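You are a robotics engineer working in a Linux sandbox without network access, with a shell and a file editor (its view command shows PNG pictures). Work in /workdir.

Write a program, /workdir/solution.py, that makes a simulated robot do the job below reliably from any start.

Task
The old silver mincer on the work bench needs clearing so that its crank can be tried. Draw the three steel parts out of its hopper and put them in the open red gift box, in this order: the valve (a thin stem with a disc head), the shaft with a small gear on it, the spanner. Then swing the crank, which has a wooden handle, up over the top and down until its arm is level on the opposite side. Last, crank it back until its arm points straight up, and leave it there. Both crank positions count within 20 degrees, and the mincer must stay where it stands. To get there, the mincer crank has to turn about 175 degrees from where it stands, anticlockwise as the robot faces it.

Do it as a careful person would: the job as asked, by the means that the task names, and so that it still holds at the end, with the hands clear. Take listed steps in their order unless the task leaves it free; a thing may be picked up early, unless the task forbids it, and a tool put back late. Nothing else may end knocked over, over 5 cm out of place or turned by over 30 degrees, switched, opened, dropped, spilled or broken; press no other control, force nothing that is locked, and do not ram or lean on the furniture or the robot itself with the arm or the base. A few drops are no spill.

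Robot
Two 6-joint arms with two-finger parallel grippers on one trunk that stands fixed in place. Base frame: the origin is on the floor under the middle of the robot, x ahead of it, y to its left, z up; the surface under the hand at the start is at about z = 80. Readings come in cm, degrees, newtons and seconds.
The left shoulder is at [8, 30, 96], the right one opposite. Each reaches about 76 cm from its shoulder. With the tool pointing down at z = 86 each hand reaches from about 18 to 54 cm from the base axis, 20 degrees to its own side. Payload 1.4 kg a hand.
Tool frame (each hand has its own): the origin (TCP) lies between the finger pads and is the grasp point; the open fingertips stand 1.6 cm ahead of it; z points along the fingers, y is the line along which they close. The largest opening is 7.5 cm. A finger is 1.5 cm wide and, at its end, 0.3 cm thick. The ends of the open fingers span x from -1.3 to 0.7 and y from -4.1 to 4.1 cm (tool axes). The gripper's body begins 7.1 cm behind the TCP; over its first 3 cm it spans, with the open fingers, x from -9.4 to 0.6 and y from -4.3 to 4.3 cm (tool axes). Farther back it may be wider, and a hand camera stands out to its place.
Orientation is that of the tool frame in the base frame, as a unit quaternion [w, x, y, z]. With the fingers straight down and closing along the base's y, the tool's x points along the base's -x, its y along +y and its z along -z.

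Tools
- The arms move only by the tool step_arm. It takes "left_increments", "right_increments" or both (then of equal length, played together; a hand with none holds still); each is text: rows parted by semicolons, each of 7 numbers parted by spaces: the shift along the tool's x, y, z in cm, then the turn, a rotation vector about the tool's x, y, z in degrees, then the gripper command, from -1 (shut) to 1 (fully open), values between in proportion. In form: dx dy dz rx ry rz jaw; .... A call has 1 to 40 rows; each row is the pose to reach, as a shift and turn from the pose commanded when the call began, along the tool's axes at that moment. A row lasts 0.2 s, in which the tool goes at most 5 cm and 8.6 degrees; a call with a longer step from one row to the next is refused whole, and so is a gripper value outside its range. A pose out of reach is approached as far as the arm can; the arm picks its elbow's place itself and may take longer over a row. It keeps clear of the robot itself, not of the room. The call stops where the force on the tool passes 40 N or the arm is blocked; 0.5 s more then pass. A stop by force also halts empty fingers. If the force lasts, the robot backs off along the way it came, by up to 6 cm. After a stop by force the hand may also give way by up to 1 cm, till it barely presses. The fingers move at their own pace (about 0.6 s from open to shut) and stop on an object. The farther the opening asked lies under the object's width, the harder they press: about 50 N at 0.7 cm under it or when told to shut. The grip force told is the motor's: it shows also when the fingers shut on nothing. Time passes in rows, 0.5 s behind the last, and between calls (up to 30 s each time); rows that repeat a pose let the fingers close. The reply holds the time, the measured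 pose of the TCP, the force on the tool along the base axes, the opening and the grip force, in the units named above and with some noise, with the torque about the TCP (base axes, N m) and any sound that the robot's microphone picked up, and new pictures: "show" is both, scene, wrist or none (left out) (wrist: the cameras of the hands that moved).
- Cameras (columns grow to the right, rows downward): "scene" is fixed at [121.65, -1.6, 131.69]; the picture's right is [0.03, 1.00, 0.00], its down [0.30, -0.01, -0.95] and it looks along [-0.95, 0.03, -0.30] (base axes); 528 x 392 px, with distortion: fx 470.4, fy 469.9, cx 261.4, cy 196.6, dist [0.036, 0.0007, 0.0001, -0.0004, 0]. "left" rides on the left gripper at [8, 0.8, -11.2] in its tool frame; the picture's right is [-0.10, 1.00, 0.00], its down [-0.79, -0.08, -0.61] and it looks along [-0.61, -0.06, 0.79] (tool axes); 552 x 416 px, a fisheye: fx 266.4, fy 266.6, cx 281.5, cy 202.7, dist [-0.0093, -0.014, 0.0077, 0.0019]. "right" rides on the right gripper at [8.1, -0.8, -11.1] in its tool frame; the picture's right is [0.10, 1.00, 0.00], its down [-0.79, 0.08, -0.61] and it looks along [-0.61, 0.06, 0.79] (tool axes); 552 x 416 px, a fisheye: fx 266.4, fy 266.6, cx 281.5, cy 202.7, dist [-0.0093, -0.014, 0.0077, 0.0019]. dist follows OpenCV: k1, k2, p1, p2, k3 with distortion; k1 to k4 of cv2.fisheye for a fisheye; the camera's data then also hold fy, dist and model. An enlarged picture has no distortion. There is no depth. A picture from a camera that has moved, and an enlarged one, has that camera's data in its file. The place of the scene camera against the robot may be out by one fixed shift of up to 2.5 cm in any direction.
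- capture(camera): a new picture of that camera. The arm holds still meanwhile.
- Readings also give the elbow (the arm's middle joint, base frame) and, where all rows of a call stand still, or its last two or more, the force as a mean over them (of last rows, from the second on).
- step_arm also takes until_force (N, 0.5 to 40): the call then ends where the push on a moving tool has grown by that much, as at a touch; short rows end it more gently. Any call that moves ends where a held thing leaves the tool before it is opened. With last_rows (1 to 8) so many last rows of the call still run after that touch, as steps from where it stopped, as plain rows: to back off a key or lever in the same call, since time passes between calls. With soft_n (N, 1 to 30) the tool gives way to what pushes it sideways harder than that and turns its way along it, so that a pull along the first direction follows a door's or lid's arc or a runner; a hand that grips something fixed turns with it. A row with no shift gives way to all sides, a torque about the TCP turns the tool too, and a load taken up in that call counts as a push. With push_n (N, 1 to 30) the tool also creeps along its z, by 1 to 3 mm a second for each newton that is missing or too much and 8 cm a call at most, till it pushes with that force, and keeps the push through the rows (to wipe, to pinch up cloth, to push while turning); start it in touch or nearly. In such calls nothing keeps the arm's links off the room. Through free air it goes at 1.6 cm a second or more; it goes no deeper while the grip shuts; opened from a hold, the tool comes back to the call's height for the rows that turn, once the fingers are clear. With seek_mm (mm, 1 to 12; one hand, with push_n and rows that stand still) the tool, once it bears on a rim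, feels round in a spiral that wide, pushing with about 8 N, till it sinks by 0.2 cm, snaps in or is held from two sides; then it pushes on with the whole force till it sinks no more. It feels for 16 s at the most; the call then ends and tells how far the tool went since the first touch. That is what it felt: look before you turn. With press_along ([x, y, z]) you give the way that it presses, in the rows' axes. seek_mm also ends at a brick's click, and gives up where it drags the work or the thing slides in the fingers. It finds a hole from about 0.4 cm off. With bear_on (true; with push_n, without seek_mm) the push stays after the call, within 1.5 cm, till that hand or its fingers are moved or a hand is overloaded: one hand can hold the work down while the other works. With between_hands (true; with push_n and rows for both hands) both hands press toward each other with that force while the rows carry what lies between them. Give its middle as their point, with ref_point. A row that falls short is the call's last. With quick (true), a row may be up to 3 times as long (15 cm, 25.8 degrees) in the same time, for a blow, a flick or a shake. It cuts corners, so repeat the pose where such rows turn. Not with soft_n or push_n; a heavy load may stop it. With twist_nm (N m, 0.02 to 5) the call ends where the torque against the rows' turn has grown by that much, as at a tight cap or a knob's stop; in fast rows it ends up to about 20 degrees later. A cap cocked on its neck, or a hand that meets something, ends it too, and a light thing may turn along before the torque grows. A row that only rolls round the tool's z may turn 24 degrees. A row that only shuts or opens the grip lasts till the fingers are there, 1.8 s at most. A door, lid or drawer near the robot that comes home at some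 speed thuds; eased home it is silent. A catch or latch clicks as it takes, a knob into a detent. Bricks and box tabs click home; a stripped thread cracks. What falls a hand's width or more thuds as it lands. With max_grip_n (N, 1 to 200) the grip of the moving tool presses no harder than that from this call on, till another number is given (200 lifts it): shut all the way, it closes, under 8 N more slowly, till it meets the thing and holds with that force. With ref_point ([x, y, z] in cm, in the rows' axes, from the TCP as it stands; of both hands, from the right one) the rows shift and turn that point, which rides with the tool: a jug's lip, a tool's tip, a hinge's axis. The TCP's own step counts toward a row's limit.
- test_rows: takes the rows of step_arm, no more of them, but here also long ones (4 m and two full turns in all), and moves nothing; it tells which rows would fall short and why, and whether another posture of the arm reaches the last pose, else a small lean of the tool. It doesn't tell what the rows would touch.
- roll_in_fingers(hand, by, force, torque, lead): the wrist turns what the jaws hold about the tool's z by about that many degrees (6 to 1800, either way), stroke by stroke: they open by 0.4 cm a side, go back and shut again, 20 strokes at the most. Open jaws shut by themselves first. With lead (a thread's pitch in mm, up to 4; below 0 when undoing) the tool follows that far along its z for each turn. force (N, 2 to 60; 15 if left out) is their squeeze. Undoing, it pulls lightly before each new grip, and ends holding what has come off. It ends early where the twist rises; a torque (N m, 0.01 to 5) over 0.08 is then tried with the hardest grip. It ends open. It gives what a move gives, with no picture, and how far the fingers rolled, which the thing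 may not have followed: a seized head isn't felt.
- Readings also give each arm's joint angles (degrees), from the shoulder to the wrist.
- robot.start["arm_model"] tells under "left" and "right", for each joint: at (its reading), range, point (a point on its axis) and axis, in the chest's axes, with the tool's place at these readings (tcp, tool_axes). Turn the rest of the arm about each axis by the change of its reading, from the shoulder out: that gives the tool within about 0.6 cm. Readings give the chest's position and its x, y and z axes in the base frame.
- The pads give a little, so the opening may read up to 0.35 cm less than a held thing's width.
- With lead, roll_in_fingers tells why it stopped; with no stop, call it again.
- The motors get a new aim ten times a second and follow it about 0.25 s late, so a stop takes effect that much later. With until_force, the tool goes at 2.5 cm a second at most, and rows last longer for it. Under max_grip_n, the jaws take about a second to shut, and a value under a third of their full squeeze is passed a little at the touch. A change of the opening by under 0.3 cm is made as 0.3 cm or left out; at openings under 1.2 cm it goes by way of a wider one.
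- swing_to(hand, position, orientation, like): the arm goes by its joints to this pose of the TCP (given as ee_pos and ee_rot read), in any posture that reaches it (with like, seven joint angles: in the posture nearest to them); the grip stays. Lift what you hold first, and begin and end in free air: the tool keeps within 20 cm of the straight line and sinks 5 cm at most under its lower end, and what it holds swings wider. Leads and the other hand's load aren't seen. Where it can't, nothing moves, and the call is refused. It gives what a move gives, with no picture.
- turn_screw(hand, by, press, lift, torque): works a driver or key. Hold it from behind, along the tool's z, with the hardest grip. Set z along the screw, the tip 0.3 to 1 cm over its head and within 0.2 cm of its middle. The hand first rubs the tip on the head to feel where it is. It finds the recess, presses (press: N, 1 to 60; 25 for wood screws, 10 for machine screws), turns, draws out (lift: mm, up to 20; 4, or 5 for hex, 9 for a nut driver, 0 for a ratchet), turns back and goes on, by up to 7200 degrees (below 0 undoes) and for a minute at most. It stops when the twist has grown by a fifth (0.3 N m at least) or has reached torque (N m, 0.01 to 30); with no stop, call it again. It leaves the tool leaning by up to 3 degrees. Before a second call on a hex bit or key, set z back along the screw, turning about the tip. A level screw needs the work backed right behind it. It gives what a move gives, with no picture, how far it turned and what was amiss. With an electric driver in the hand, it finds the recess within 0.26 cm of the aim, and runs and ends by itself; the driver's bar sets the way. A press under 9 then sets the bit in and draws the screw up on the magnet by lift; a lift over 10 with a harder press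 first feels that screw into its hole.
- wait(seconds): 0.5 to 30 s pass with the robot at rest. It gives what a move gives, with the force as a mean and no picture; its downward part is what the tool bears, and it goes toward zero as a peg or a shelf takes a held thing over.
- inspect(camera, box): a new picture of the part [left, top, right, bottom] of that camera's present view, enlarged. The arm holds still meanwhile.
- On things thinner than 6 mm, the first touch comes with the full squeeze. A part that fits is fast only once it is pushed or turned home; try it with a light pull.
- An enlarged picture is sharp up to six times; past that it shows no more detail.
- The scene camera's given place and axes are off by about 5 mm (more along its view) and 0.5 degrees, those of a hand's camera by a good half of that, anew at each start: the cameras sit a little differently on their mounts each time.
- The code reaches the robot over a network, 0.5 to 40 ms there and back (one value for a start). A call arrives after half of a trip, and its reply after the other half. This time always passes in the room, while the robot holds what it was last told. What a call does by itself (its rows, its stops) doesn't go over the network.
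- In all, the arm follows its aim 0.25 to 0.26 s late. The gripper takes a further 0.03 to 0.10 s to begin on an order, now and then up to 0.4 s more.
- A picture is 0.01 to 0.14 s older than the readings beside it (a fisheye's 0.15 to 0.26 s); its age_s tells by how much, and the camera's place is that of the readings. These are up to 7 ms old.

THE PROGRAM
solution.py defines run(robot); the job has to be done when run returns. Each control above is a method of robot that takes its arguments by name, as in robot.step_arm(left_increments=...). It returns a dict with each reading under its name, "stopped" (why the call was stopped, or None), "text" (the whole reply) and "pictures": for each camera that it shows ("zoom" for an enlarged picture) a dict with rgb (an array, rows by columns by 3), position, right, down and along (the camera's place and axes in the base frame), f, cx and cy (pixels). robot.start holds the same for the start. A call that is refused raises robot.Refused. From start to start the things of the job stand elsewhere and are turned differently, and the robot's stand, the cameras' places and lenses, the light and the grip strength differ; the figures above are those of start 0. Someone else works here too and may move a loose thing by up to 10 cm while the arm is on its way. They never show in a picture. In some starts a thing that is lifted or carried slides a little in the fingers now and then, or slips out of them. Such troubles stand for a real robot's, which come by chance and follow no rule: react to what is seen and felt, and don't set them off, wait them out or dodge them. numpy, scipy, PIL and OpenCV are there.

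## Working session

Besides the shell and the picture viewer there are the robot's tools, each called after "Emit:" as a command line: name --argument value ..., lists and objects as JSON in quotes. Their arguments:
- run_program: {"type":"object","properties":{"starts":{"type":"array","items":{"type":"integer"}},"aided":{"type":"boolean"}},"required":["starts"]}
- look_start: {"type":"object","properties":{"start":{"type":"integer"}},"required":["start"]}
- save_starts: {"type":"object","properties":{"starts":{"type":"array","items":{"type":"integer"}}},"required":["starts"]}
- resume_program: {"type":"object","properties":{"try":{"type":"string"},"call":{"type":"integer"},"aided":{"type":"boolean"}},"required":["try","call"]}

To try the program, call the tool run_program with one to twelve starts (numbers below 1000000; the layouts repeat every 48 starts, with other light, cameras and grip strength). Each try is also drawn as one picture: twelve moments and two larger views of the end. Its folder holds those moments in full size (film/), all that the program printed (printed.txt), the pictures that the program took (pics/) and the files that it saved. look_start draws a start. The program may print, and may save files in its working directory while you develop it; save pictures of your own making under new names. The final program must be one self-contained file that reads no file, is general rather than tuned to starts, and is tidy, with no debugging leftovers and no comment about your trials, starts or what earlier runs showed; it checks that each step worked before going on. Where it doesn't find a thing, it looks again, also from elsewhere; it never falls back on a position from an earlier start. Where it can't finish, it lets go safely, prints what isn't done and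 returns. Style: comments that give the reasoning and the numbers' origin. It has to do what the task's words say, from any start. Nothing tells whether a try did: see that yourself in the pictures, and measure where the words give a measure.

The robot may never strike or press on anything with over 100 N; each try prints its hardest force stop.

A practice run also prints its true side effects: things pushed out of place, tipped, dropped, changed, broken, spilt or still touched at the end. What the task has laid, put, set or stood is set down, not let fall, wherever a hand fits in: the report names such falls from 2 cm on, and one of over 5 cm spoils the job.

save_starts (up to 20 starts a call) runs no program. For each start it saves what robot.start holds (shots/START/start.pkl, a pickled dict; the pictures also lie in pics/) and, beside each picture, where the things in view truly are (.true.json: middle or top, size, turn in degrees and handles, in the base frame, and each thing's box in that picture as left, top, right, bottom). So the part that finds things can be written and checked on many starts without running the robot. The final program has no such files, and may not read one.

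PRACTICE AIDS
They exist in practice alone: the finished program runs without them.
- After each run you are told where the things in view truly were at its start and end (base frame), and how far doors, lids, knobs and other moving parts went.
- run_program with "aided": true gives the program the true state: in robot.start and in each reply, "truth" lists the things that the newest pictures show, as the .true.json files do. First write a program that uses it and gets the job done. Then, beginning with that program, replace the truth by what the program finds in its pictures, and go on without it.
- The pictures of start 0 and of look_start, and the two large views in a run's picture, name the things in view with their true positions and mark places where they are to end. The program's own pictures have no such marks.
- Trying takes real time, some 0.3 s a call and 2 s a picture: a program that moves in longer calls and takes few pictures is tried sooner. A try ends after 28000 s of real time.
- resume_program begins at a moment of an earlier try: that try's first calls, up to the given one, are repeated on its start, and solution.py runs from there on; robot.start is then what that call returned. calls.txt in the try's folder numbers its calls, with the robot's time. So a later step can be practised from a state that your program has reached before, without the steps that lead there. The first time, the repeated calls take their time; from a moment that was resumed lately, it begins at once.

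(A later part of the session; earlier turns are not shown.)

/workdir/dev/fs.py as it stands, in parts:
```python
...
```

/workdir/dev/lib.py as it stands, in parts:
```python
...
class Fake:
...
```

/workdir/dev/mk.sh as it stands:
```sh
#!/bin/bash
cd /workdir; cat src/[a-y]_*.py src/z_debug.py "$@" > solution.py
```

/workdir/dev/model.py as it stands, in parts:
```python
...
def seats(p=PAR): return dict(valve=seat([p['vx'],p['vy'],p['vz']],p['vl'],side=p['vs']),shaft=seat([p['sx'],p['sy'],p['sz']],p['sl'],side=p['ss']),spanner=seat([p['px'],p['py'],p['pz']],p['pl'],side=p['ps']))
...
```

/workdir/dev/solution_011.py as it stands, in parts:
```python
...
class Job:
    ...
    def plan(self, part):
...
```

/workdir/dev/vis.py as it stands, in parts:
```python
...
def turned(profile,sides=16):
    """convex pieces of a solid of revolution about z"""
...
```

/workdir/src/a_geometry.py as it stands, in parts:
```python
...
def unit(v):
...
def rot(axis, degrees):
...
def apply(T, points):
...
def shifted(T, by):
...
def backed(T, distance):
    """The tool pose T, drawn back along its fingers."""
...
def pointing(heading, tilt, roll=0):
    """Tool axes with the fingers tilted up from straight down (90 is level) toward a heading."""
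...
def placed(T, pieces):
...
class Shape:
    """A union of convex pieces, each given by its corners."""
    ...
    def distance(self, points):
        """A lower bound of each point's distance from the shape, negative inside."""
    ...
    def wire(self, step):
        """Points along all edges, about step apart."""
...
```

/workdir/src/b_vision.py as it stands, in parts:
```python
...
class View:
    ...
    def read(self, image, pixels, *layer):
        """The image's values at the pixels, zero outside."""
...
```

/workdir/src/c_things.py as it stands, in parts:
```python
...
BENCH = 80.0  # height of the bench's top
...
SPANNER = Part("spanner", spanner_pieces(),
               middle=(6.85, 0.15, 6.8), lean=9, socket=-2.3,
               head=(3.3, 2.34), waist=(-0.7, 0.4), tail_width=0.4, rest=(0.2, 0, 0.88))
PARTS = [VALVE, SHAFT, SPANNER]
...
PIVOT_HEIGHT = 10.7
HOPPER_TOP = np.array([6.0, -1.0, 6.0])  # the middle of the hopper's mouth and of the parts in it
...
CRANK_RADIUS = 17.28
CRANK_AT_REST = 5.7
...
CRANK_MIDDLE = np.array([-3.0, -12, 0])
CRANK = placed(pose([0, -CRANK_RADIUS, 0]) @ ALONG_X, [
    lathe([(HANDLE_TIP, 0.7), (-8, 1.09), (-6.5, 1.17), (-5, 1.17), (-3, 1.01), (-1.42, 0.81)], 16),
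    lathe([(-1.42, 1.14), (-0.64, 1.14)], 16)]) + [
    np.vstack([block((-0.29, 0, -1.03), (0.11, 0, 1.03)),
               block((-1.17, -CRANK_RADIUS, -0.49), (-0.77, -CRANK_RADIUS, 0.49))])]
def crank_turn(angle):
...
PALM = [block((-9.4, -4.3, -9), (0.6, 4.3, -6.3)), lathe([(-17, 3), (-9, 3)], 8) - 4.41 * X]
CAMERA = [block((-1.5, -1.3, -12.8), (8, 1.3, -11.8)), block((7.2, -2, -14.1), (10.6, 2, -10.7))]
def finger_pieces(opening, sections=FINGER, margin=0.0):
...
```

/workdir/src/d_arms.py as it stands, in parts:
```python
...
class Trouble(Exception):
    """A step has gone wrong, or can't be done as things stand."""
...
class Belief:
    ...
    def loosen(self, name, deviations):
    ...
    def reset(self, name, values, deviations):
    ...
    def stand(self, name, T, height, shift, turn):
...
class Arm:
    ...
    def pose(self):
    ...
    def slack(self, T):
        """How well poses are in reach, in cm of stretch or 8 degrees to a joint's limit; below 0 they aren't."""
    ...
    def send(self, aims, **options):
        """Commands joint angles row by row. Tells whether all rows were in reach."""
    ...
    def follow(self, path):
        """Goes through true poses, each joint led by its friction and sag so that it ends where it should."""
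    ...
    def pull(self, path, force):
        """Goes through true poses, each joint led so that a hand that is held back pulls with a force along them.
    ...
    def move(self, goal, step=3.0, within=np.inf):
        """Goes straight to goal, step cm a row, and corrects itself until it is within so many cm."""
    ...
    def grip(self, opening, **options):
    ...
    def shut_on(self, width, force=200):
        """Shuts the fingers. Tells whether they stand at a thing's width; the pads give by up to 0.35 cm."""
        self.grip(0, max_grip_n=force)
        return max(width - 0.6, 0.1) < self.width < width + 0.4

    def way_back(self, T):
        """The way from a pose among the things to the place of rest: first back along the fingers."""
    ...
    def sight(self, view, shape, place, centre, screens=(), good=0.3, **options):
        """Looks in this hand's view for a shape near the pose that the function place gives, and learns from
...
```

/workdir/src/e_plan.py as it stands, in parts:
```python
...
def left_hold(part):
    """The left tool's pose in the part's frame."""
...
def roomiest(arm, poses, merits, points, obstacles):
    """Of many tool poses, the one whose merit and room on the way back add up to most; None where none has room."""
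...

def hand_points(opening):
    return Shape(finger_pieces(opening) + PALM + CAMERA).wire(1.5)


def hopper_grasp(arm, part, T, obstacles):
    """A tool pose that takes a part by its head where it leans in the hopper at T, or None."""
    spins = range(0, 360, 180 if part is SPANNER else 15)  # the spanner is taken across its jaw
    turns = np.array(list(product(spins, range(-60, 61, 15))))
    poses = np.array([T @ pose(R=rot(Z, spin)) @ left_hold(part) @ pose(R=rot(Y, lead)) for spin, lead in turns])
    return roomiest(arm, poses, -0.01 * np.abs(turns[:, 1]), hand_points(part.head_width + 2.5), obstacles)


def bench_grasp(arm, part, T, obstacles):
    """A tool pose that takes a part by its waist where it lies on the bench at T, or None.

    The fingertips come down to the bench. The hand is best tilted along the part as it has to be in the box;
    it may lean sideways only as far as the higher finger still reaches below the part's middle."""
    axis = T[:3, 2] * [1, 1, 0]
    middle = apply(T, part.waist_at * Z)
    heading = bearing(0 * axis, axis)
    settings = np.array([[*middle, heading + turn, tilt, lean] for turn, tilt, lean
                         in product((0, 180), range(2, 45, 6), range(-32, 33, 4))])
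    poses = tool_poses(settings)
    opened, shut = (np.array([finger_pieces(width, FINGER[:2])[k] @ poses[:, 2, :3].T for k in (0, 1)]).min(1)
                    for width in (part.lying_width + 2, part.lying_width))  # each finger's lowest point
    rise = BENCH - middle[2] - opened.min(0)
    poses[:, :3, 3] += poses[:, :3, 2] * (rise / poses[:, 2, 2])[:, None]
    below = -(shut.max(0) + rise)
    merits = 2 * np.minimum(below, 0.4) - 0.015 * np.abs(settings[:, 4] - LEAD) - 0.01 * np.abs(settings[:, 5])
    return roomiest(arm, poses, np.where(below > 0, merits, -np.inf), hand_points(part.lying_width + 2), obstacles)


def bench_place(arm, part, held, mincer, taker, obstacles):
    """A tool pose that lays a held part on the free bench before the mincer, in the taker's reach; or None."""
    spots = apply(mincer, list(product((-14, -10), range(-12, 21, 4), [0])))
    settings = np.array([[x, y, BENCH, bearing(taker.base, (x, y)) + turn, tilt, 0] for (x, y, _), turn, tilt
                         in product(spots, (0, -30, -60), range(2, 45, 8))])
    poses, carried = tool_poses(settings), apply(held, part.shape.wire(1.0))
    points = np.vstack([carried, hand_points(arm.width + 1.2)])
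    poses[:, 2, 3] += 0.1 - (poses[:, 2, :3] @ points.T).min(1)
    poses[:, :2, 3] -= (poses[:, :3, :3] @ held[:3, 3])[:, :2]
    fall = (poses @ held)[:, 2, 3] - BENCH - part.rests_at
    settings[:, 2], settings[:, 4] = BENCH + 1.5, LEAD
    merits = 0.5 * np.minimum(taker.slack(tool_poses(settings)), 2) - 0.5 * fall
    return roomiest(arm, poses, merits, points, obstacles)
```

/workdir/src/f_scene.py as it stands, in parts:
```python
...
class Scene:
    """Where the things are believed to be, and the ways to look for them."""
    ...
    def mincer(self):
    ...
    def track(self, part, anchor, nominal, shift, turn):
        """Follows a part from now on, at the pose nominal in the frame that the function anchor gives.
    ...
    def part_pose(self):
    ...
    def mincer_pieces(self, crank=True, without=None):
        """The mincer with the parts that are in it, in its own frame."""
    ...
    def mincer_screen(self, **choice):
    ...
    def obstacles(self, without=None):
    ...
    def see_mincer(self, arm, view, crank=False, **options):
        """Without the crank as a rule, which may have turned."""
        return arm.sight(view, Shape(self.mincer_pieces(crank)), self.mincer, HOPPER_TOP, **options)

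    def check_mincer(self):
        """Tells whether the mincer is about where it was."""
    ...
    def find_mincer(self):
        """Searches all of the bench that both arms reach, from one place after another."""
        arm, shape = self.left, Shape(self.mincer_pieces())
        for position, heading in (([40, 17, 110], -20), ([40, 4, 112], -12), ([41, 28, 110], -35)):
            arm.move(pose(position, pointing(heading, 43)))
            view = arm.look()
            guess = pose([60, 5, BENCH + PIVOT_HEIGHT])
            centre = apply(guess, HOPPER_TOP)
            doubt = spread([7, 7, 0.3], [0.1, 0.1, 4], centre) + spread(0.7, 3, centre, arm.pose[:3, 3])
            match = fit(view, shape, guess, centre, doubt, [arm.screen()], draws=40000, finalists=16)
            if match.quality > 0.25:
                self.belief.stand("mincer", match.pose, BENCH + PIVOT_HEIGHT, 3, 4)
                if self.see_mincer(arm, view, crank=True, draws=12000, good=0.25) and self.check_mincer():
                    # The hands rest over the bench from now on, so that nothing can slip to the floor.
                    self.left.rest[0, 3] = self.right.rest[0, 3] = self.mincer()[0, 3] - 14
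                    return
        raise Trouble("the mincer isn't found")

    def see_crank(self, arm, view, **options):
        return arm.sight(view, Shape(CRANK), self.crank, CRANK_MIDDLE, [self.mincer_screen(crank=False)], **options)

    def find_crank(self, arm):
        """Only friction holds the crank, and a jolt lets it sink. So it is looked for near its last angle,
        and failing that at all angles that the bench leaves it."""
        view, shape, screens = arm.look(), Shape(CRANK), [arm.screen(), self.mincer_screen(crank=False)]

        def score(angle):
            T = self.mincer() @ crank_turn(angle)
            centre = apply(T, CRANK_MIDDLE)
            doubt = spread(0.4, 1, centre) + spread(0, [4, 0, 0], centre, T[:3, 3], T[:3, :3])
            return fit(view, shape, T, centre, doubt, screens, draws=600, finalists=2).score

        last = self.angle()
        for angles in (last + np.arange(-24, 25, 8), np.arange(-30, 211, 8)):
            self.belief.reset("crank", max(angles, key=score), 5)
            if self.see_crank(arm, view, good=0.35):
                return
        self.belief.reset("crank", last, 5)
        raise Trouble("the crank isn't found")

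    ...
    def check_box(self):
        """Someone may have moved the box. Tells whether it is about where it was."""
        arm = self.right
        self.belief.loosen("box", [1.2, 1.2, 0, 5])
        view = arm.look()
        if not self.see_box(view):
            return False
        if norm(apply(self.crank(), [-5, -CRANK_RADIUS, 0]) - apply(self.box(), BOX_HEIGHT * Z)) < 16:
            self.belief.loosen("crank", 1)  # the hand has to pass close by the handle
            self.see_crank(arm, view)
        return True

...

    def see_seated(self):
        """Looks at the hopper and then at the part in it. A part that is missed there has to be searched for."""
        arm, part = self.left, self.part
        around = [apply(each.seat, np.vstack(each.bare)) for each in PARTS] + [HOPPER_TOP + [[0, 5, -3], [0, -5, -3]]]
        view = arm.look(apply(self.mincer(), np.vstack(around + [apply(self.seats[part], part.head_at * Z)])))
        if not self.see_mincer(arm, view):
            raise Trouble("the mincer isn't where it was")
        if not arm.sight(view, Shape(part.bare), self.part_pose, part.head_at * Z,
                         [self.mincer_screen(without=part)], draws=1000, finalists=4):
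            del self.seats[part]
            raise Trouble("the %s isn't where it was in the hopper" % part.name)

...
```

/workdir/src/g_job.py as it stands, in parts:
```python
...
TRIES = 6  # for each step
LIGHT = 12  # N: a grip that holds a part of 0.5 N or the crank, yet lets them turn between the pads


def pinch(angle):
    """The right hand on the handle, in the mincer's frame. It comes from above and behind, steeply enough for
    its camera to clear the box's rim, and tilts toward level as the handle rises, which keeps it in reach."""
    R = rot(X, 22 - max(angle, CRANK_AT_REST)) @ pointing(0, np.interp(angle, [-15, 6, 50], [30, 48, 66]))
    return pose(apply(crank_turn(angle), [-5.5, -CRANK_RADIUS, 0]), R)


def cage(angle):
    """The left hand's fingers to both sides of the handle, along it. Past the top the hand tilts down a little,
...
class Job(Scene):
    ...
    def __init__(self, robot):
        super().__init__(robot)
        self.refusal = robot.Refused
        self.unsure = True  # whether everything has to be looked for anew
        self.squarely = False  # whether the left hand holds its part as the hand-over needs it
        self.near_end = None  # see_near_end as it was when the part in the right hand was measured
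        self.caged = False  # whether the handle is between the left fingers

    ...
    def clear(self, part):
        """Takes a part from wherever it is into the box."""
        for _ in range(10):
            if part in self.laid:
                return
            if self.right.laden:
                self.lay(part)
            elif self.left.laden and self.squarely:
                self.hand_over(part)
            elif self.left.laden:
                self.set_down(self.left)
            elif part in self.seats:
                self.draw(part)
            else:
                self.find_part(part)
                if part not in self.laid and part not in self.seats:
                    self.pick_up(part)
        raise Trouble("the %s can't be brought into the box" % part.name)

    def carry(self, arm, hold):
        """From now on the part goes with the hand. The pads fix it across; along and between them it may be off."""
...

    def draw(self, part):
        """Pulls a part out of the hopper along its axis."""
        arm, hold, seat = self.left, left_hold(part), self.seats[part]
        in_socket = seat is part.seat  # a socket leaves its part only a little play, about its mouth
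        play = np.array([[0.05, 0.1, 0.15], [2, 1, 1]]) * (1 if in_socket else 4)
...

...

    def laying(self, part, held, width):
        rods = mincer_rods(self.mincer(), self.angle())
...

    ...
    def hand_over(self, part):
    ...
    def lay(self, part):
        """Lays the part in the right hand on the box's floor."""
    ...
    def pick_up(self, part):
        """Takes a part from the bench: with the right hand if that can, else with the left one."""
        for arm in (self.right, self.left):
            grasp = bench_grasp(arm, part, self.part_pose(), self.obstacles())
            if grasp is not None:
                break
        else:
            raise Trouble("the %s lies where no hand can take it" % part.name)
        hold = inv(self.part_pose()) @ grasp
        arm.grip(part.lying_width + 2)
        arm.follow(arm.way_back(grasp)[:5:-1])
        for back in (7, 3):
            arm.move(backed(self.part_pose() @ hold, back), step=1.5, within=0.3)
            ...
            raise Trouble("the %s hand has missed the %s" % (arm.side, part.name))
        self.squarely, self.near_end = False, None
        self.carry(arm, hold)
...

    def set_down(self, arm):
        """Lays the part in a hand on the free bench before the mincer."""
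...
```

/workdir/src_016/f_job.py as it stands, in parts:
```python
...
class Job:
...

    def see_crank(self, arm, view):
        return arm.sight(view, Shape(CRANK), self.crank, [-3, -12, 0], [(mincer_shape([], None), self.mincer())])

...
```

```bash
cd /workdir && sed -n 128,168p runs/023_start117/log.txt | cut -c1-150 | grep -v "^  move"; echo ....; sed -n 377,405p runs/023_start117/log.txt | cut -c1-150; python dev/fs.py 023_start117 3 0.8 41 72 75 119 121 123 125 127 145
```

```text
      86.3 r n1 p [ 53.81 -19.08  84.43] w 0.45/0.0 g 58 F [10.8  2.7 -0.6] lead [-0.16 -1.02  0.34 -0.41 -0.01  0.01]  
NOTE descend 0.2
      87.3 r n1 p [ 53.81 -19.13  84.35] w 1.65/1.6 g 0 F [ 4.3  1.1 -1.5] lead [-0.18 -1.11  0.31 -0.34  0.21  0.02]  
      90.4 r n13 p [ 52.76 -18.84  99.25] w 1.65/1.6 g 0 F [ 0.5 -0.9  0.1] lead [-0.12  0.01 -0.74  0.46 -0.03 -0.4 ]  
> search_floor valve
DIST 46 0.44 [ 53.79 -19.53  82.05]
  fit 46 search_part q 0.60 n 147 score 66 d [ 0.07  0.   -0.05] [0.07 0.49 0.03] chi 0.4 (0.8s)
DIST 47 0.03 [ 53.42 -19.5   82.09]
  fit 47 search_part q 0.49 n 117 score 40 d [-0.3   0.03 -0.01] [-0.02 -0.34  0.01] chi 0.2 (0.1s)
NOTE search_floor (True, array([-1.42, -1.11,  1.94]))
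      93.8 r n2 p [ 49.18 -19.79 101.98] w 1.65/1.6 g 0 F [6.5 1.  3.1] lead [-0.12 -1.17  1.55 -0.63  0.51 -0.36]  
      95.0 r n1 p [ 48.92 -19.78 101.74] w 7.47/7.5 g 0 F [4.4 1.6 1.2] lead [-0.13 -0.65  0.19 -0.2   0.25 -0.31]  
      96.1 r n3 p [ 43.88 -21.14 107.47] w 7.47/7.5 g 0 F [ 1.1 -0.7 -1.8] lead [ 0.1  -0.76 -0.11  0.2  -0.35  0.15]  
> draw shaft
      98.2 l n8 p [ 62.12   4.53 101.56] w 7.50/7.5 g 0 F [-8.5  4.1  1. ] lead [-0.4   0.82 -0.74 -0.64  0.6   0.4 ]  
      99.0 l n1 p [ 62.25   4.58 101.17] w 7.50/7.5 g 0 F [-4.6  2.4  0.6] lead [-0.35  0.68 -0.78 -0.36  0.61  0.35]  
  fit 49 see_mincer q 0.47 n 561 score 177 d [-0.45 -0.31  0.14] [-0.42 -0.18  0.36] chi 2.2 (1.5s)
  fit 50 see_seated q 0.42 n 140 score 38 d [ 0.03 -0.05  0.03] [ 0.08  0.34 -0.08] chi 0.2 (0.1s)
     101.4 l n2 p [ 67.2    2.34 101.56] w 7.50/7.5 g 0 F [-1.2  2.3  1.7] lead [-0.37  0.87 -0.37 -0.02  0.6  -0.05]  
     102.1 l n1 p [ 67.33   2.53 101.05] w 7.50/7.5 g 0 F [0.7 0.3 1.5] lead [-0.07  0.5   0.34 -0.12  0.4  -0.04]  
  fit 52 see_mincer q 0.50 n 541 score 186 d [-0.41 -0.21 -0.02] [-0.16  0.22 -0.22] chi 3.8 (1.0s)
  fit 53 see_seated q 0.48 n 126 score 41 d [ 0.03 -0.04  0.12] [-0.11  0.44 -0.14] chi 1.0 (0.1s)
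     104.6 l n4 p [ 69.33   1.76 101.18] w 7.50/7.5 g 0 F [-8.2  5.8  0.2] lead [-0.22  0.89 -0.93  0.17 -0.78 -0.13]  
     105.3 l n1 p [ 69.5    1.82 101.21] w 7.50/7.5 g 0 F [-8.   3.8  0.9] lead [-0.04  0.87 -0.82 -0.95 -1.32 -0.24]  
     106.0 l n1 p [ 69.51   1.76 101.2 ] w 7.50/7.5 g 0 F [-1.7  0.6  3.5] lead [-0.14  0.8   0.21 -1.18 -1.32 -0.36]  
     106.8 l n1 p [ 69.51   1.76 101.2 ] w 7.50/7.5 g 0 F [-1.2  0.2  2.1] lead [-0.14  0.8   0.21 -1.43 -1.32 -0.49]  
     107.5 l n1 p [ 69.52   1.71 101.26] w 7.50/7.5 g 0 F [-3.1  1.4  2.7] lead [-0.12  0.75  0.31 -1.57 -1.35 -0.31]  
     108.6 l n1 p [ 69.5    1.42 101.61] w 0.78/0.0 g 58 F [-1.4  0.6  2.2] lead [-0.11  0.71  0.3  -0.56 -0.56 -0.06]  
> ease_out [-0.08 -0.24  0.97]
     110.7 l n7 p [ 69.37   0.7  103.99] w 0.78/0.0 g 58 F [-0.7  2.3 -4.2] lead [-0.4  -1.67 -0.92 -1.47 -0.14  0.13]  
     112.6 l n7 p [ 69.09  -0.14 106.67] w 0.78/0.0 g 58 F [-4.7  2.3 -4.3] lead [-0.29 -1.71 -0.84 -0.87  0.21  0.22]  
     115.0 l n9 p [ 68.41  -1.45 111.72] w 0.78/0.0 g 58 F [-10.4   5.6  -4.7] lead [-0.17  0.32 -0.55 -0.76  0.12 -0.07]  
     116.1 l n3 p [ 61.24   1.91 111.5 ] w 0.78/0.0 g 58 F [ 7.  -4.3  1.1] lead [-0.27 -1.12  0.54 -2.1   0.18 -0.01]  
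....
NOTE find_crank 0.6
> lift_crank
     240.7 r n1 p [ 46.5  -21.99 105.77] w 5.50/5.5 g 0 F [3.1 0.5 1.7] lead [ 0.04 -0.21 -0.31  0.73 -0.14  0.29]  
     242.4 r n6 p [ 51.93 -14.06  98.89] w 5.50/5.5 g 0 F [ 1.  -0.2  3.7] lead [-0.2   0.39  0.65 -0.29  0.06  0.27]  
  move right lift_crank [ 51.97 -14.16  99.19] err [-0.03  0.1  -0.3 ] 0.4 slack 8.0
     243.1 r n1 p [ 53.   -13.94  97.07] w 5.50/5.5 g 0 F [-1.3  0.3  0.3] lead [-0.08  0.77 -1.42  0.01 -0.32  0.19]  
     243.8 r n1 p [ 53.53 -13.63  98.2 ] w 5.50/5.5 g 0 F [-5.8 -1.4 -0.2] lead [ 0.03  0.66 -0.61  0.37 -0.31  0.07]  
     244.6 r n1 p [ 53.5  -13.69  97.93] w 5.50/5.5 g 0 F [3.  0.1 2.1] lead [ 0.06  0.63  0.46 -0.1  -0.28 -0.14]  
  move right come_to_handle [ 53.33 -13.71  97.79] err [0.17 0.03 0.14] 0.3 slack 8.3
  fit 121 see_crank q 0.51 n 98 score 35 d [0.25 0.02 0.21] [-0.13 -0.19 -0.23] chi 0.3 (0.4s)
     246.0 r n2 p [ 57.49 -12.2   93.69] w 5.50/5.5 g 0 F [-9.2 -3.3 -1.4] lead [-0.04  0.91 -0.87 -0.   -0.33  0.1 ]  
  move right come_to_handle [ 57.48 -12.3   93.64] err [0.01 0.1  0.05] 0.2 slack 8.9
  fit 123 see_crank q 0.43 n 112 score 30 d [0.19 0.31 0.51] [-0.14  0.06  0.11] chi 2.8 (0.5s)
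     247.8 r n4 p [ 60.63 -11.35  91.67] w 5.50/5.5 g 0 F [-9.2 -2.9  1.1] lead [ 0.04  0.98  0.52 -1.17 -0.34  0.1 ]  
     248.5 r n1 p [ 61.04 -11.19  91.62] w 5.50/5.5 g 0 F [-5.7 -2.3  1.7] lead [ 0.11  1.12  0.98  0.47 -0.13  0.14]  
     249.2 r n1 p [ 61.   -11.21  91.62] w 5.50/5.5 g 0 F [6.2 1.5 5.1] lead [0.16 1.38 0.96 2.8  0.24 0.12]  
     249.9 r n1 p [ 60.84 -11.22  91.56] w 5.50/5.5 g 0 F [-0.6 -0.2  4.7] lead [0.23 1.56 1.36 3.61 0.24 0.24]  
     250.7 r n1 p [ 60.75 -11.24  91.52] w 5.50/5.5 g 0 F [ 1.8 -0.6  6.1] lead [0.15 1.81 1.68 4.21 0.5  0.3 ]  
     251.4 r n1 p [ 60.72 -11.23  91.48] w 5.50/5.5 g 0 F [2.3 0.1 5.7] lead [0.15 2.03 2.   4.72 0.8  0.28]  
  move right come_to_handle [ 60.37 -11.26  90.92] err [0.35 0.03 0.57] 1.1 slack 8.1
     255.0 r n1 p [ 58.3  -11.14  88.36] w 2.00/0.0 g 12 F [-1.9 -1.   2.7] lead [-0.23  0.86  0.17  1.08 -0.61 -0.12]  
> swing right  55
     259.7 r n21 p [ 59.4   -5.56 103.46] w 2.02/0.0 g 12 F [-5.6 -5.3 -1.3] lead [ 0.61  1.01 -1.62 -1.97  1.48  0.68]  
NOTE swing (55, np.float64(48.0))
     260.7 r n1 p [ 59.8   -4.41 103.96] w 6.03/6.0 g 0 F [-1.7 -1.9 -0.3] lead [ 0.13  0.13  0.29 -0.51  0.58  0.39]  
     262.0 r n4 p [ 55.44  -2.65 105.71] w 6.03/6.0 g 0 F [5.3 4.  2.2] lead [ 0.15 -0.93  0.5   1.1  -0.35  0.34]  
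  move right lift_crank [ 55.28  -3.31 105.78] err [ 0.16  0.66 -0.07] 1.6 slack 4.8
     263.1 r n3 p [ 48.4   -7.61 107.81] w 6.03/6.0 g 0 F [4.9 4.  2.7] lead [ 0.09 -0.16 -0.29  0.53 -0.43  0.37]  
  move right lift_crank [ 48.44  -7.65 107.71] err [-0.05  0.04  0.11] 0.7 slack 5.0
```

View /workdir/dev/m.png

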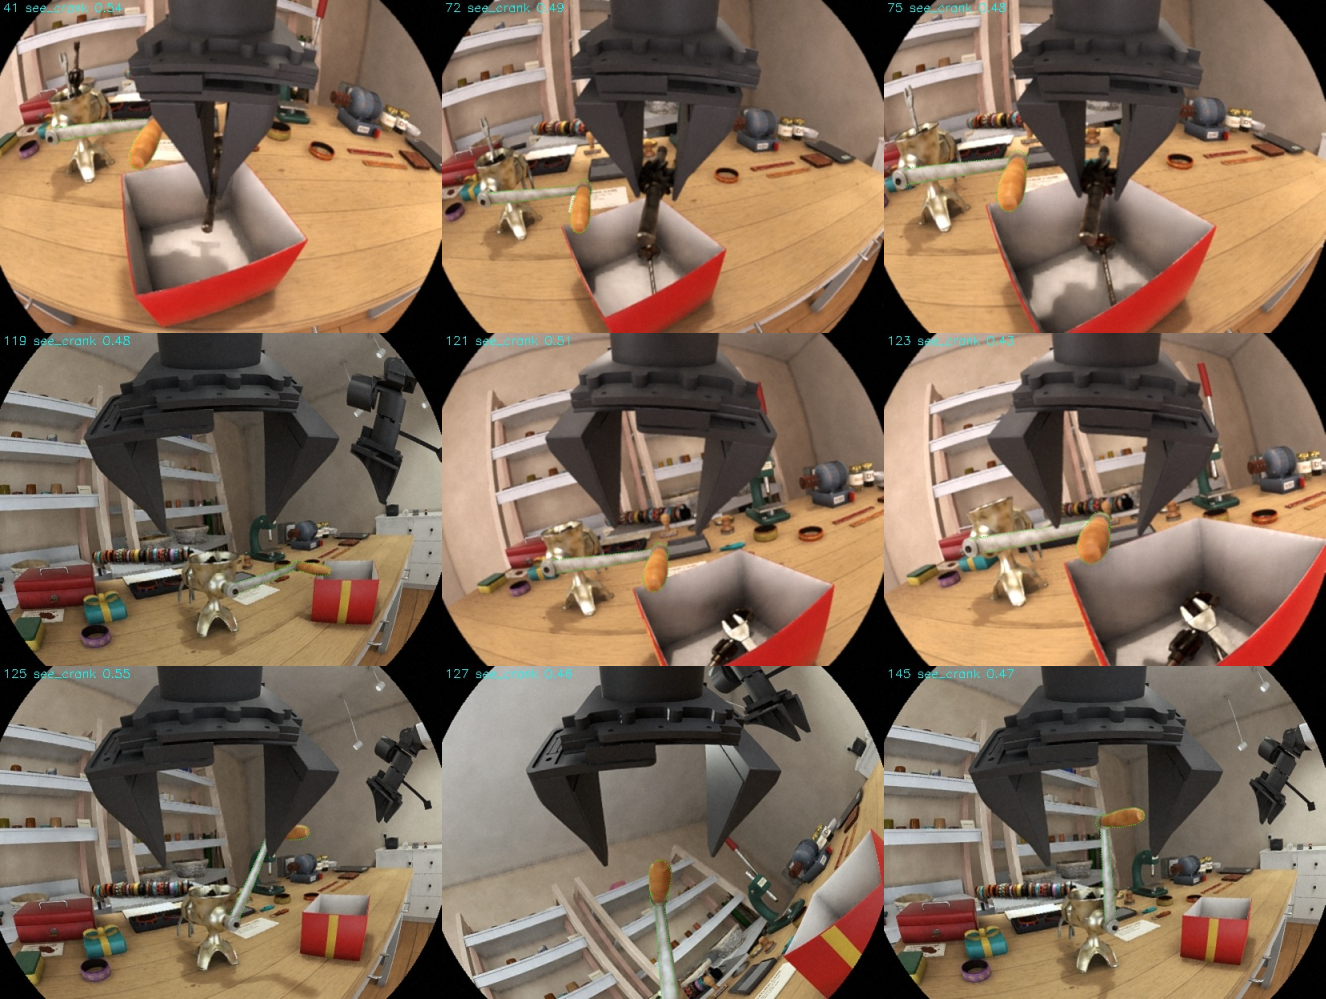

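```bash
cd /workdir && python - <<'E'
import re
def sub(f,a,b,n=1):
    s=open(f).read(); assert s.count(a)>=1,(f,a); open(f,'w').write(s.replace(a,b) if n==0 else s.replace(a,b,n))
f='src/f_scene.py'
sub(f,'''        """Without the crank as a rule, which may have turned."""
        return arm.sight(view, Shape(self.mincer_pieces(crank)), self.mincer, HOPPER_TOP, **options)''',
'''        """Without the crank as a rule, which may have turned. The body mirrors the bench, so its outline is faint."""
        return arm.sight(view, Shape(self.mincer_pieces(crank)), self.mincer, HOPPER_TOP, good=0.2, **options)''')
sub(f,'''            if match.quality > 0.25:
                self.belief.stand("mincer", match.pose, BENCH + PIVOT_HEIGHT, 3, 4)
                if self.see_mincer(arm, view, crank=True, draws=12000, good=0.25) and self.check_mincer():
                    # The hands rest over the bench from now on, so that nothing can slip to the floor.
                    self.left.rest[0, 3] = self.right.rest[0, 3] = self.mincer()[0, 3] - 14
                    return
''','''            if match.quality > 0.2:
                self.belief.stand("mincer", match.pose, BENCH + PIVOT_HEIGHT, 3, 4)
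                if self.see_mincer(arm, view, crank=True, draws=12000) and self.check_mincer():
                    # The hands rest over the bench from now on, so that nothing can slip to the floor.
                    self.left.rest[0, 3] = self.right.rest[0, 3] = self.mincer()[0, 3] - 14
                    return
''')
sub(f,'''    def see_crank(self, arm, view, **options):
        return arm.sight(view, Shape(CRANK), self.crank, CRANK_MIDDLE, [self.mincer_screen(crank=False)], **options)''',
'''    def see_crank(self, arm, view):
        return arm.sight(view, Shape(CRANK), self.crank, CRANK_MIDDLE, [self.mincer_screen(crank=False)], good=0.25)''')
sub(f,'self.see_crank(arm, view, good=0.35)','self.see_crank(arm, view)')
sub('src/d_arms.py','self.width < width + 0.4','self.width < width + 0.25')
E
cat > dev/h1.py <<'E'
from lib import *
import lib,time,collections
rng=np.random.default_rng(int(sys.argv[1]) if len(sys.argv)>1 else 0)
sc=Scene(Fake(0)); sc.belief.state[:24]=0
mouth=pose([5.84,-0.42,4.71],rot(Y,-4.1)@rot(X,-1.6)@rot(Z,-28.6))
def rest(part,others):
    while True:
        a=rng.uniform(0,2*np.pi); b=a+np.pi+rng.normal(0,.7)
        tail=apply(pose([5.74,-.54,rng.uniform(.4,1.2)],rot(Z,-28.6)),rng.uniform(.2,.85)*np.array([2.94*np.cos(a),3.9*np.sin(a),0]))
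        rim=apply(mouth,[3.2*np.cos(b),4.3*np.sin(b),.2]); z=unit(rim-tail); y=unit(np.cross(z,rng.normal(size=3) if part is not SPANNER else Z+.5*rng.normal(size=3)))
        T=pose(tail+5.3*z,np.c_[np.cross(y,z),y,z])
        if not others or Shape(others).distance(apply(T,part.shape.wire(.4))).min()>0: return T
for k,part in enumerate(PARTS):
    cnt=collections.Counter(); t0=time.time()
    for i in range(30):
        px,py=rng.choice([55.2,60.2,65.2]),rng.choice([.1,5.1,10.1])
        sc.belief.reset('mincer',[px,py,90.7,0],.1); sc.belief.reset('box',[px-4,-28,80,10],.1)
        sc.left.rest[0,3]=sc.right.rest[0,3]=px-14
        sc.seats={p:p.seat for p in PARTS[k+1:]}
        T=rest(part,[pc for p in PARTS[k+1:] for pc in placed(p.seat,p.shape.pieces)])
        ob=sc.obstacles(); r=[hopper_grasp(arm,part,sc.mincer()@T,ob) is not None for arm in (sc.left,sc.right)]
        cnt['L' if r[0] else 'R' if r[1] else '-']+=1
        if not any(r): print('  none',part.name,px,py,T[:3,3],T[:3,2])
    print(part.name,dict(cnt),'%.1fs'%((time.time()-t0)/60))
E
python - <<'E'
f='/workdir/src/e_plan.py'; s=open(f).read()
s=s.replace('''def hand_points(opening):
    return Shape(finger_pieces(opening) + PALM + CAMERA).wire(1.5)
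''','''def hand_points(width, more):
    """Points on the hand, with the fingers both at a thing's width and so many cm wider."""
    fingers = Shape(finger_pieces(width) + finger_pieces(width + more))
    return np.vstack([fingers.wire(0.8), Shape(PALM + CAMERA).wire(1.5)])
''').replace('hand_points(part.head_width + 2.5)','hand_points(part.head_width, 2.5)').replace('hand_points(part.lying_width + 2)','hand_points(part.lying_width, 2)').replace('hand_points(arm.width + 1.2)','hand_points(arm.width, 1.2)')
open(f,'w').write(s)
E
cd dev; time python h1.py
```

```text
  none valve 65.2 5.1 [ 7.67 -1.25  4.06] [ 0.75 -0.06  0.66]
valve {'R': 5, 'L': 24, '-': 1} 0.3s
  none shaft 65.2 5.1 [ 8.64 -0.32  4.59] [ 0.63 -0.35  0.69]
  none shaft 65.2 5.1 [8.1  0.92 4.15] [ 0.78 -0.05  0.63]
  none shaft 55.2 0.1 [ 4.29 -2.23  3.57] [-0.21 -0.82  0.54]
shaft {'L': 27, '-': 3} 0.4s
  none spanner 55.2 10.1 [ 4.18 -2.19  3.47] [-0.35 -0.74  0.58]
  none spanner 65.2 5.1 [ 8.41 -0.94  4.62] [ 0.73 -0.16  0.66]
  none spanner 55.2 5.1 [ 4.45 -3.37  4.16] [-0.31 -0.75  0.58]
  none spanner 60.2 5.1 [ 6.32 -2.12  3.72] [-0.06 -0.85  0.53]
  none spanner 65.2 0.1 [ 6.11 -3.25  4.23] [-0.1 -0.8  0.6]
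  none spanner 65.2 5.1 [ 6.36 -3.25  4.22] [ 0.22 -0.66  0.72]
  none spanner 55.2 10.1 [7.11 0.45 3.31] [0.48 0.7  0.53]
  none spanner 55.2 0.1 [8.09 0.83 4.05] [0.58 0.57 0.59]
  none spanner 60.2 10.1 [ 7.75 -1.53  4.13] [0.75 0.27 0.61]
  none spanner 55.2 10.1 [ 8.66 -0.65  4.38] [0.54 0.46 0.71]
  none spanner 65.2 10.1 [ 8.51 -1.59  4.84] [ 0.65 -0.13  0.75]
  none spanner 55.2 5.1 [ 4.3  -1.47  3.33] [-0.68 -0.48  0.55]
  none spanner 65.2 10.1 [ 5.08 -3.13  3.8 ] [-0.2  -0.75  0.63]
  none spanner 55.2 0.1 [3.68 0.44 4.01] [-0.45  0.71  0.54]
spanner {'-': 14, 'R': 2, 'L': 14} 0.0s
real	0m46.442s
user	0m46.376s
sys	0m0.148s
```

```bash
cd /workdir && python - <<'E'
def sub(f,a,b):
    s=open(f).read(); assert s.count(a)==1,(f,a); open(f,'w').write(s.replace(a,b))
sub('src/e_plan.py','''    spins = range(0, 360, 180 if part is SPANNER else 15)  # the spanner is taken across its jaw
    turns = np.array(list(product(spins, range(-60, 61, 15))))
    poses = np.array([T @ pose(R=rot(Z, spin)) @ left_hold(part) @ pose(R=rot(Y, lead)) for spin, lead in turns])
    return roomiest(arm, poses, -0.01 * np.abs(turns[:, 1]), hand_points(part.head_width, 2.5), obstacles)
''','''    turns = np.array(list(product(range(0, 360, 15), range(-75, 76, 15))))
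    poses = np.array([T @ pose(R=rot(Z, spin)) @ left_hold(part) @ pose(R=rot(Y, lead)) for spin, lead in turns])
    askew = np.abs((turns[:, 0] + 45) % 90 - 45) * (part is SPANNER)  # the fingers would twist it by so much
    return roomiest(arm, poses, -0.01 * (np.abs(turns[:, 1]) + askew), hand_points(part.head_width, 2.5), obstacles)
''')
E
cd dev; time python h1.py 1
```

```text
  none valve 60.2 10.1 [ 8.19 -1.41  4.53] [ 0.72 -0.08  0.68]
  none valve 55.2 0.1 [ 7.73 -2.28  4.51] [ 0.6  -0.3   0.74]
  none valve 60.2 5.1 [8.56 0.65 4.4 ] [ 0.7  -0.22  0.68]
valve {'L': 24, 'R': 3, '-': 3} 0.2s
  none shaft 65.2 10.1 [6.44 1.77 3.7 ] [0.39 0.76 0.51]
  none shaft 65.2 5.1 [ 4.64 -2.23  3.5 ] [-0.29 -0.79  0.54]
shaft {'L': 28, '-': 2} 0.4s
  none spanner 60.2 5.1 [6.74 0.78 3.47] [0.64 0.58 0.5 ]
spanner {'L': 28, 'R': 1, '-': 1} 0.3s
real	0m55.990s
user	0m56.052s
sys	0m0.124s
```

```bash
cd /workdir && python - <<'E'
def sub(f,a,b):
    s=open(f).read(); assert s.count(a)==1,(f,a); open(f,'w').write(s.replace(a,b))
sub('src/e_plan.py','''def bench_grasp(''','''def way_out(arm, part, T, obstacles):
    """The direction, between its axis and straight up, in which a part that leans in the hopper is best lifted."""
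    def room(way):
        steps = np.arange(2, 12)[:, None] * way
        moved = apply(T, part.shape.wire(1.0)) + steps[:, None]
        return min(obstacles.distance(moved).min(), arm.slack(shifted(arm.pose, 5 * way)), 0.5) + 0.2 * way[2]

    return max((unit(T[:3, 2] + up * Z) for up in (0, 0.4, 1, 2, 6)), key=room)


def bench_grasp(''')
f='src/f_scene.py'
sub(f,'''    def see_seated(self):
        """Looks at the hopper and then at the part in it. A part that is missed there has to be searched for."""
        arm, part = self.left, self.part
''','''    def see_seated(self, arm):
        """Looks at the hopper and then at the part in it. A part that is missed there has to be searched for."""
        part = self.part
''')
f='src/g_job.py'
sub(f,'''LIGHT = 12  # N: a grip that holds a part of 0.5 N or the crank, yet lets them turn between the pads
''','''LIGHT = 12  # N: a grip that lifts the crank, yet lets its handle turn between the pads
''')
sub(f,'''    """The right hand on the handle, in the mincer's frame. It comes from above and behind, steeply enough for
    its camera to clear the box's rim, and tilts toward level as the handle rises, which keeps it in reach."""
    R = rot(X, 22 - max(angle, CRANK_AT_REST)) @ pointing(0, np.interp(angle, [-15, 6, 50], [30, 48, 66]))
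    return pose(apply(crank_turn(angle), [-5.5, -CRANK_RADIUS, 0]), R)
''','''    """The right hand on the handle, in the mincer's frame. The box's rim may be right under the handle, so the
    fingertips end no lower than that, and come down steeply enough for the camera to clear the rim. As the handle
    rises, the hand rolls with it and tilts toward level, which keeps it in reach."""
    R = rot(X, np.interp(angle, [6, 50], [0, -30])) @ pointing(0, np.interp(angle, [-15, 6, 50], [30, 48, 66]))
    return backed(pose(apply(crank_turn(angle), [-5.5, -CRANK_RADIUS, 0]), R), 0.3)
''')
sub(f,'''self.squarely = False  # whether the left hand holds its part as the hand-over needs it''',
 '''self.squarely = False  # whether the part is held as the hand-over or the box needs it''')
sub(f,'''            if self.right.laden:
                self.lay(part)
            elif self.left.laden and self.squarely:
                self.hand_over(part)
            elif self.left.laden:
                self.set_down(self.left)
            elif''','''            if (self.left.laden or self.right.laden) and not self.squarely:
                self.set_down(self.left if self.left.laden else self.right)
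            elif self.right.laden:
                self.lay(part)
            elif self.left.laden:
                self.hand_over(part)
            elif''')
s=open(f).read()
a=s.index('    def draw(self, part):'); b=s.index('    def laying(self')
s=s[:a]+'''    def reach_for(self, arms, plan, opening):
        """Brings the first hand for which the function plan finds a grasp of the part to about 9 cm before it.
        Gives that arm and its hold."""
        for arm in arms:
            grasp = plan(arm, self.part, self.part_pose(), self.obstacles(without=self.part))
            if grasp is not None:
                arm.grip(opening)
                arm.follow(arm.way_back(grasp)[:5:-1])
                return arm, inv(self.part_pose()) @ grasp
        raise Trouble("the %s lies where no hand can take it" % self.part.name)

    def draw(self, part):
        """Takes a part out of the hopper: from its socket, or from where it leans if it has fallen back."""
        arm, hold, seat, opening = self.left, left_hold(part), self.seats[part], part.head_width + 2.5
        in_socket = seat is part.seat  # a socket leaves its part only a little play, about its mouth
        play = np.array([[0.05, 0.1, 0.15], [2, 1, 1]]) * (1 if in_socket else 4)
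        self.track(part, lambda: self.mincer() @ seat @ pose(-4 * Z), pose(4 * Z), *play)
        if not in_socket:
            arm, hold = self.reach_for((self.left, self.right), hopper_grasp, opening)
        for back in (8, 2.5):
            arm.move(backed(self.part_pose() @ hold, back), within=0.3)
            self.see_seated(arm)
        arm.grip(opening)  # wide open, a finger would brush the next part
        arm.move(self.part_pose() @ hold, step=0.7, within=0.15)
        # A part that is free to turn may also end up held across a thinner side.
        if not arm.shut_on(part.head_width) and (in_socket or not 0.1 < arm.width < part.head_width):
            raise Trouble("the %s hand has missed the %s" % (arm.side, part.name))
        start, T = arm.pose, self.part_pose()
        if in_socket:
            way, forces = T[:3, 2], (2, 2, 2, 3, 3, 4, 4, 5)
        else:  # the pull may be nearly level, and 4 N of that would slide the mincer
            way, forces = way_out(arm, part, T, self.obstacles(without=part)), (1.5, 1.5, 2, 2, 2.5)
        self.ease_out(arm, way, forces)
        del self.seats[part]
        self.squarely = in_socket
        self.carry(arm, hold)
        # It rises by its own length, to pass over the other parts. At a far mincer the hand has to tip up for that.
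        top = shifted(start, 10.5 / way[2] * way)
        top = max((backed(top, back) @ pose(R=rot(Y, -tip)) for back in (0, 2, 4, 6) for tip in (0, 8, 16)),
                  key=lambda T: min(arm.slack(T), 1))
        arm.move(top, step=0.7, within=1.5)
        self.belief.loosen("mincer", [0.2, 0.2, 0, 1])
        arm.move(backed(top, 8))

    def ease_out(self, arm, way, forces):
        """Pulls with one force after another until the part has left its socket, which is under 3 cm deep. A part
        wedges under a side load of over a seventh of the pull, so the pull is kept straight."""
        start, risen = arm.pose, 0
        for force in forces:
            arm.pull([shifted(start, (risen + by) * way) for by in np.arange(0, 1.6, 0.25)], force)
            risen = (arm.pose[:3, 3] - start[:3, 3]) @ way
            if risen > 3.7:
                return
        arm.send([arm.joints])  # no more pull, or the hand would spring up as it lets go
        raise Trouble("the %s sticks in the hopper" % self.part.name)

'''+s[b:]
open(f,'w').write(s)
sub(f,'''        for arm in (self.right, self.left):
            grasp = bench_grasp(arm, part, self.part_pose(), self.obstacles())
            if grasp is not None:
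                break
        else:
            raise Trouble("the %s lies where no hand can take it" % part.name)
        hold = inv(self.part_pose()) @ grasp
        arm.grip(part.lying_width + 2)
        arm.follow(arm.way_back(grasp)[:5:-1])
''','''        arm, hold = self.reach_for((self.right, self.left), bench_grasp, part.lying_width + 2)
''')
sub(f,'self.squarely, self.near_end = False, None','self.squarely, self.near_end = arm is self.right, None')
E
cat > dev/r9.py <<'E'
from lib import *
sc=Scene(Fake(0)); sc.belief.state[:24]=0
for px in (55.2,65.2):
  for py in (.1,10.1):
    M=pose([px,py,90.7])
    for p in PARTS:
        T=M@p.seat; way=T[:3,2]; st=T@left_hold(p); top=shifted(st,10.5/way[2]*way)
        print(px,py,p.name,'%.1f'%sc.left.slack(st),np.array([sc.left.slack(top@pose(R=rot(Y,-t))) for t in (0,8,16)]))
    print('   pinch',np.array([sc.right.slack(M@pinch(a)) for a in (-15,0,6,20,35,45,55)]),'cage',np.array([sc.left.slack(M@cage(a)) for a in (30,40,50)]))
for a in (-15,0,6,20): print(a,apply(pinch(a),np.vstack(finger_pieces(5.5)))[:,2].min()-apply(crank_turn(a),[0,-CRANK_RADIUS,0])[2], apply(pinch(a),np.vstack(CAMERA))[:,2].min())
E
cd dev; python r9.py; cat x_slip.py
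```

```text
55.2 0.1 valve 6.1 [7.48 7.01 5.34]
55.2 0.1 shaft 5.8 [8.37 6.57 4.77]
55.2 0.1 spanner 5.6 [8.24 6.32 4.5 ]
   pinch [7.87 8.16 7.71 7.7  6.3  5.46 4.95] cage [3.36 3.5  3.68]
55.2 10.1 valve 5.6 [8.48 6.67 4.97]
55.2 10.1 shaft 5.0 [7.83 5.94 4.09]
55.2 10.1 spanner 5.1 [7.83 5.89 4.02]
   pinch [6.83 8.3  7.94 6.57 5.22 4.44 3.99] cage [4.11 4.3  4.56]
65.2 0.1 valve 2.7 [-1.23  0.43  1.52]
65.2 0.1 shaft 4.6 [1.08 2.73 3.75]
65.2 0.1 spanner 4.3 [1.11 2.7  3.64]
   pinch [4.38 8.29 9.08 8.23 6.99 6.26 5.8 ] cage [0.69 1.92 3.38]
65.2 10.1 valve 5.1 [0.21 2.05 3.34]
65.2 10.1 shaft 6.5 [5.42 7.08 5.42]
65.2 10.1 spanner 6.8 [3.65 5.35 5.65]
   pinch [0.81 4.76 6.09 5.01 3.61 2.67 1.05] cage [5.24 5.44 5.7 ]
-15 -1.2426279441629076 -0.24611365773067595
0 -1.2008572469201837 0.8537395697677538
6 -1.1670676657719925 1.2893533651631048
20 -1.6037159581295768 3.568762649170921

# practice fault: each part is let go once at a random moment of its carry
_send2 = Arm.send
_F = dict(rng=None, rows={}, due={})
def send2(self, aims, **kw):
    j = _JOB[0] if _JOB else None
    if j and self.laden and j.part is not None:
        if _F['rng'] is None: _F['rng'] = np.random.default_rng(int(self.robot.start['pictures']['scene']['rgb'].astype(int).sum()) + SALT)
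        n = j.part.name
        due = _F['due'].setdefault(n, int(_F['rng'].integers(1, 36))); done = _F['rows'].get(n, 0)
        _F['rows'][n] = done + len(aims)
        if done < due <= done + len(aims):
            _send2(self, aims[:due - done], **kw)
            log('FAULT drop', n, self.side, 'row', due, 'at', j.part_pose()[:3, 3])
            self.robot.step_arm(**{self.side + '_increments': '0 0 0 0 0 0 %.2f' % ((self.width + 1.5) / 3.75 - 1)})
            self.robot.wait(seconds=1)
            return _send2(self, [self.aim])
    return _send2(self, aims, **kw)
Arm.send = send2
SALT = 0
```

```bash
cd /workdir && bash dev/mk.sh && python -c "import ast;ast.parse(open('solution.py').read())" && echo ok
```

```text
ok
```

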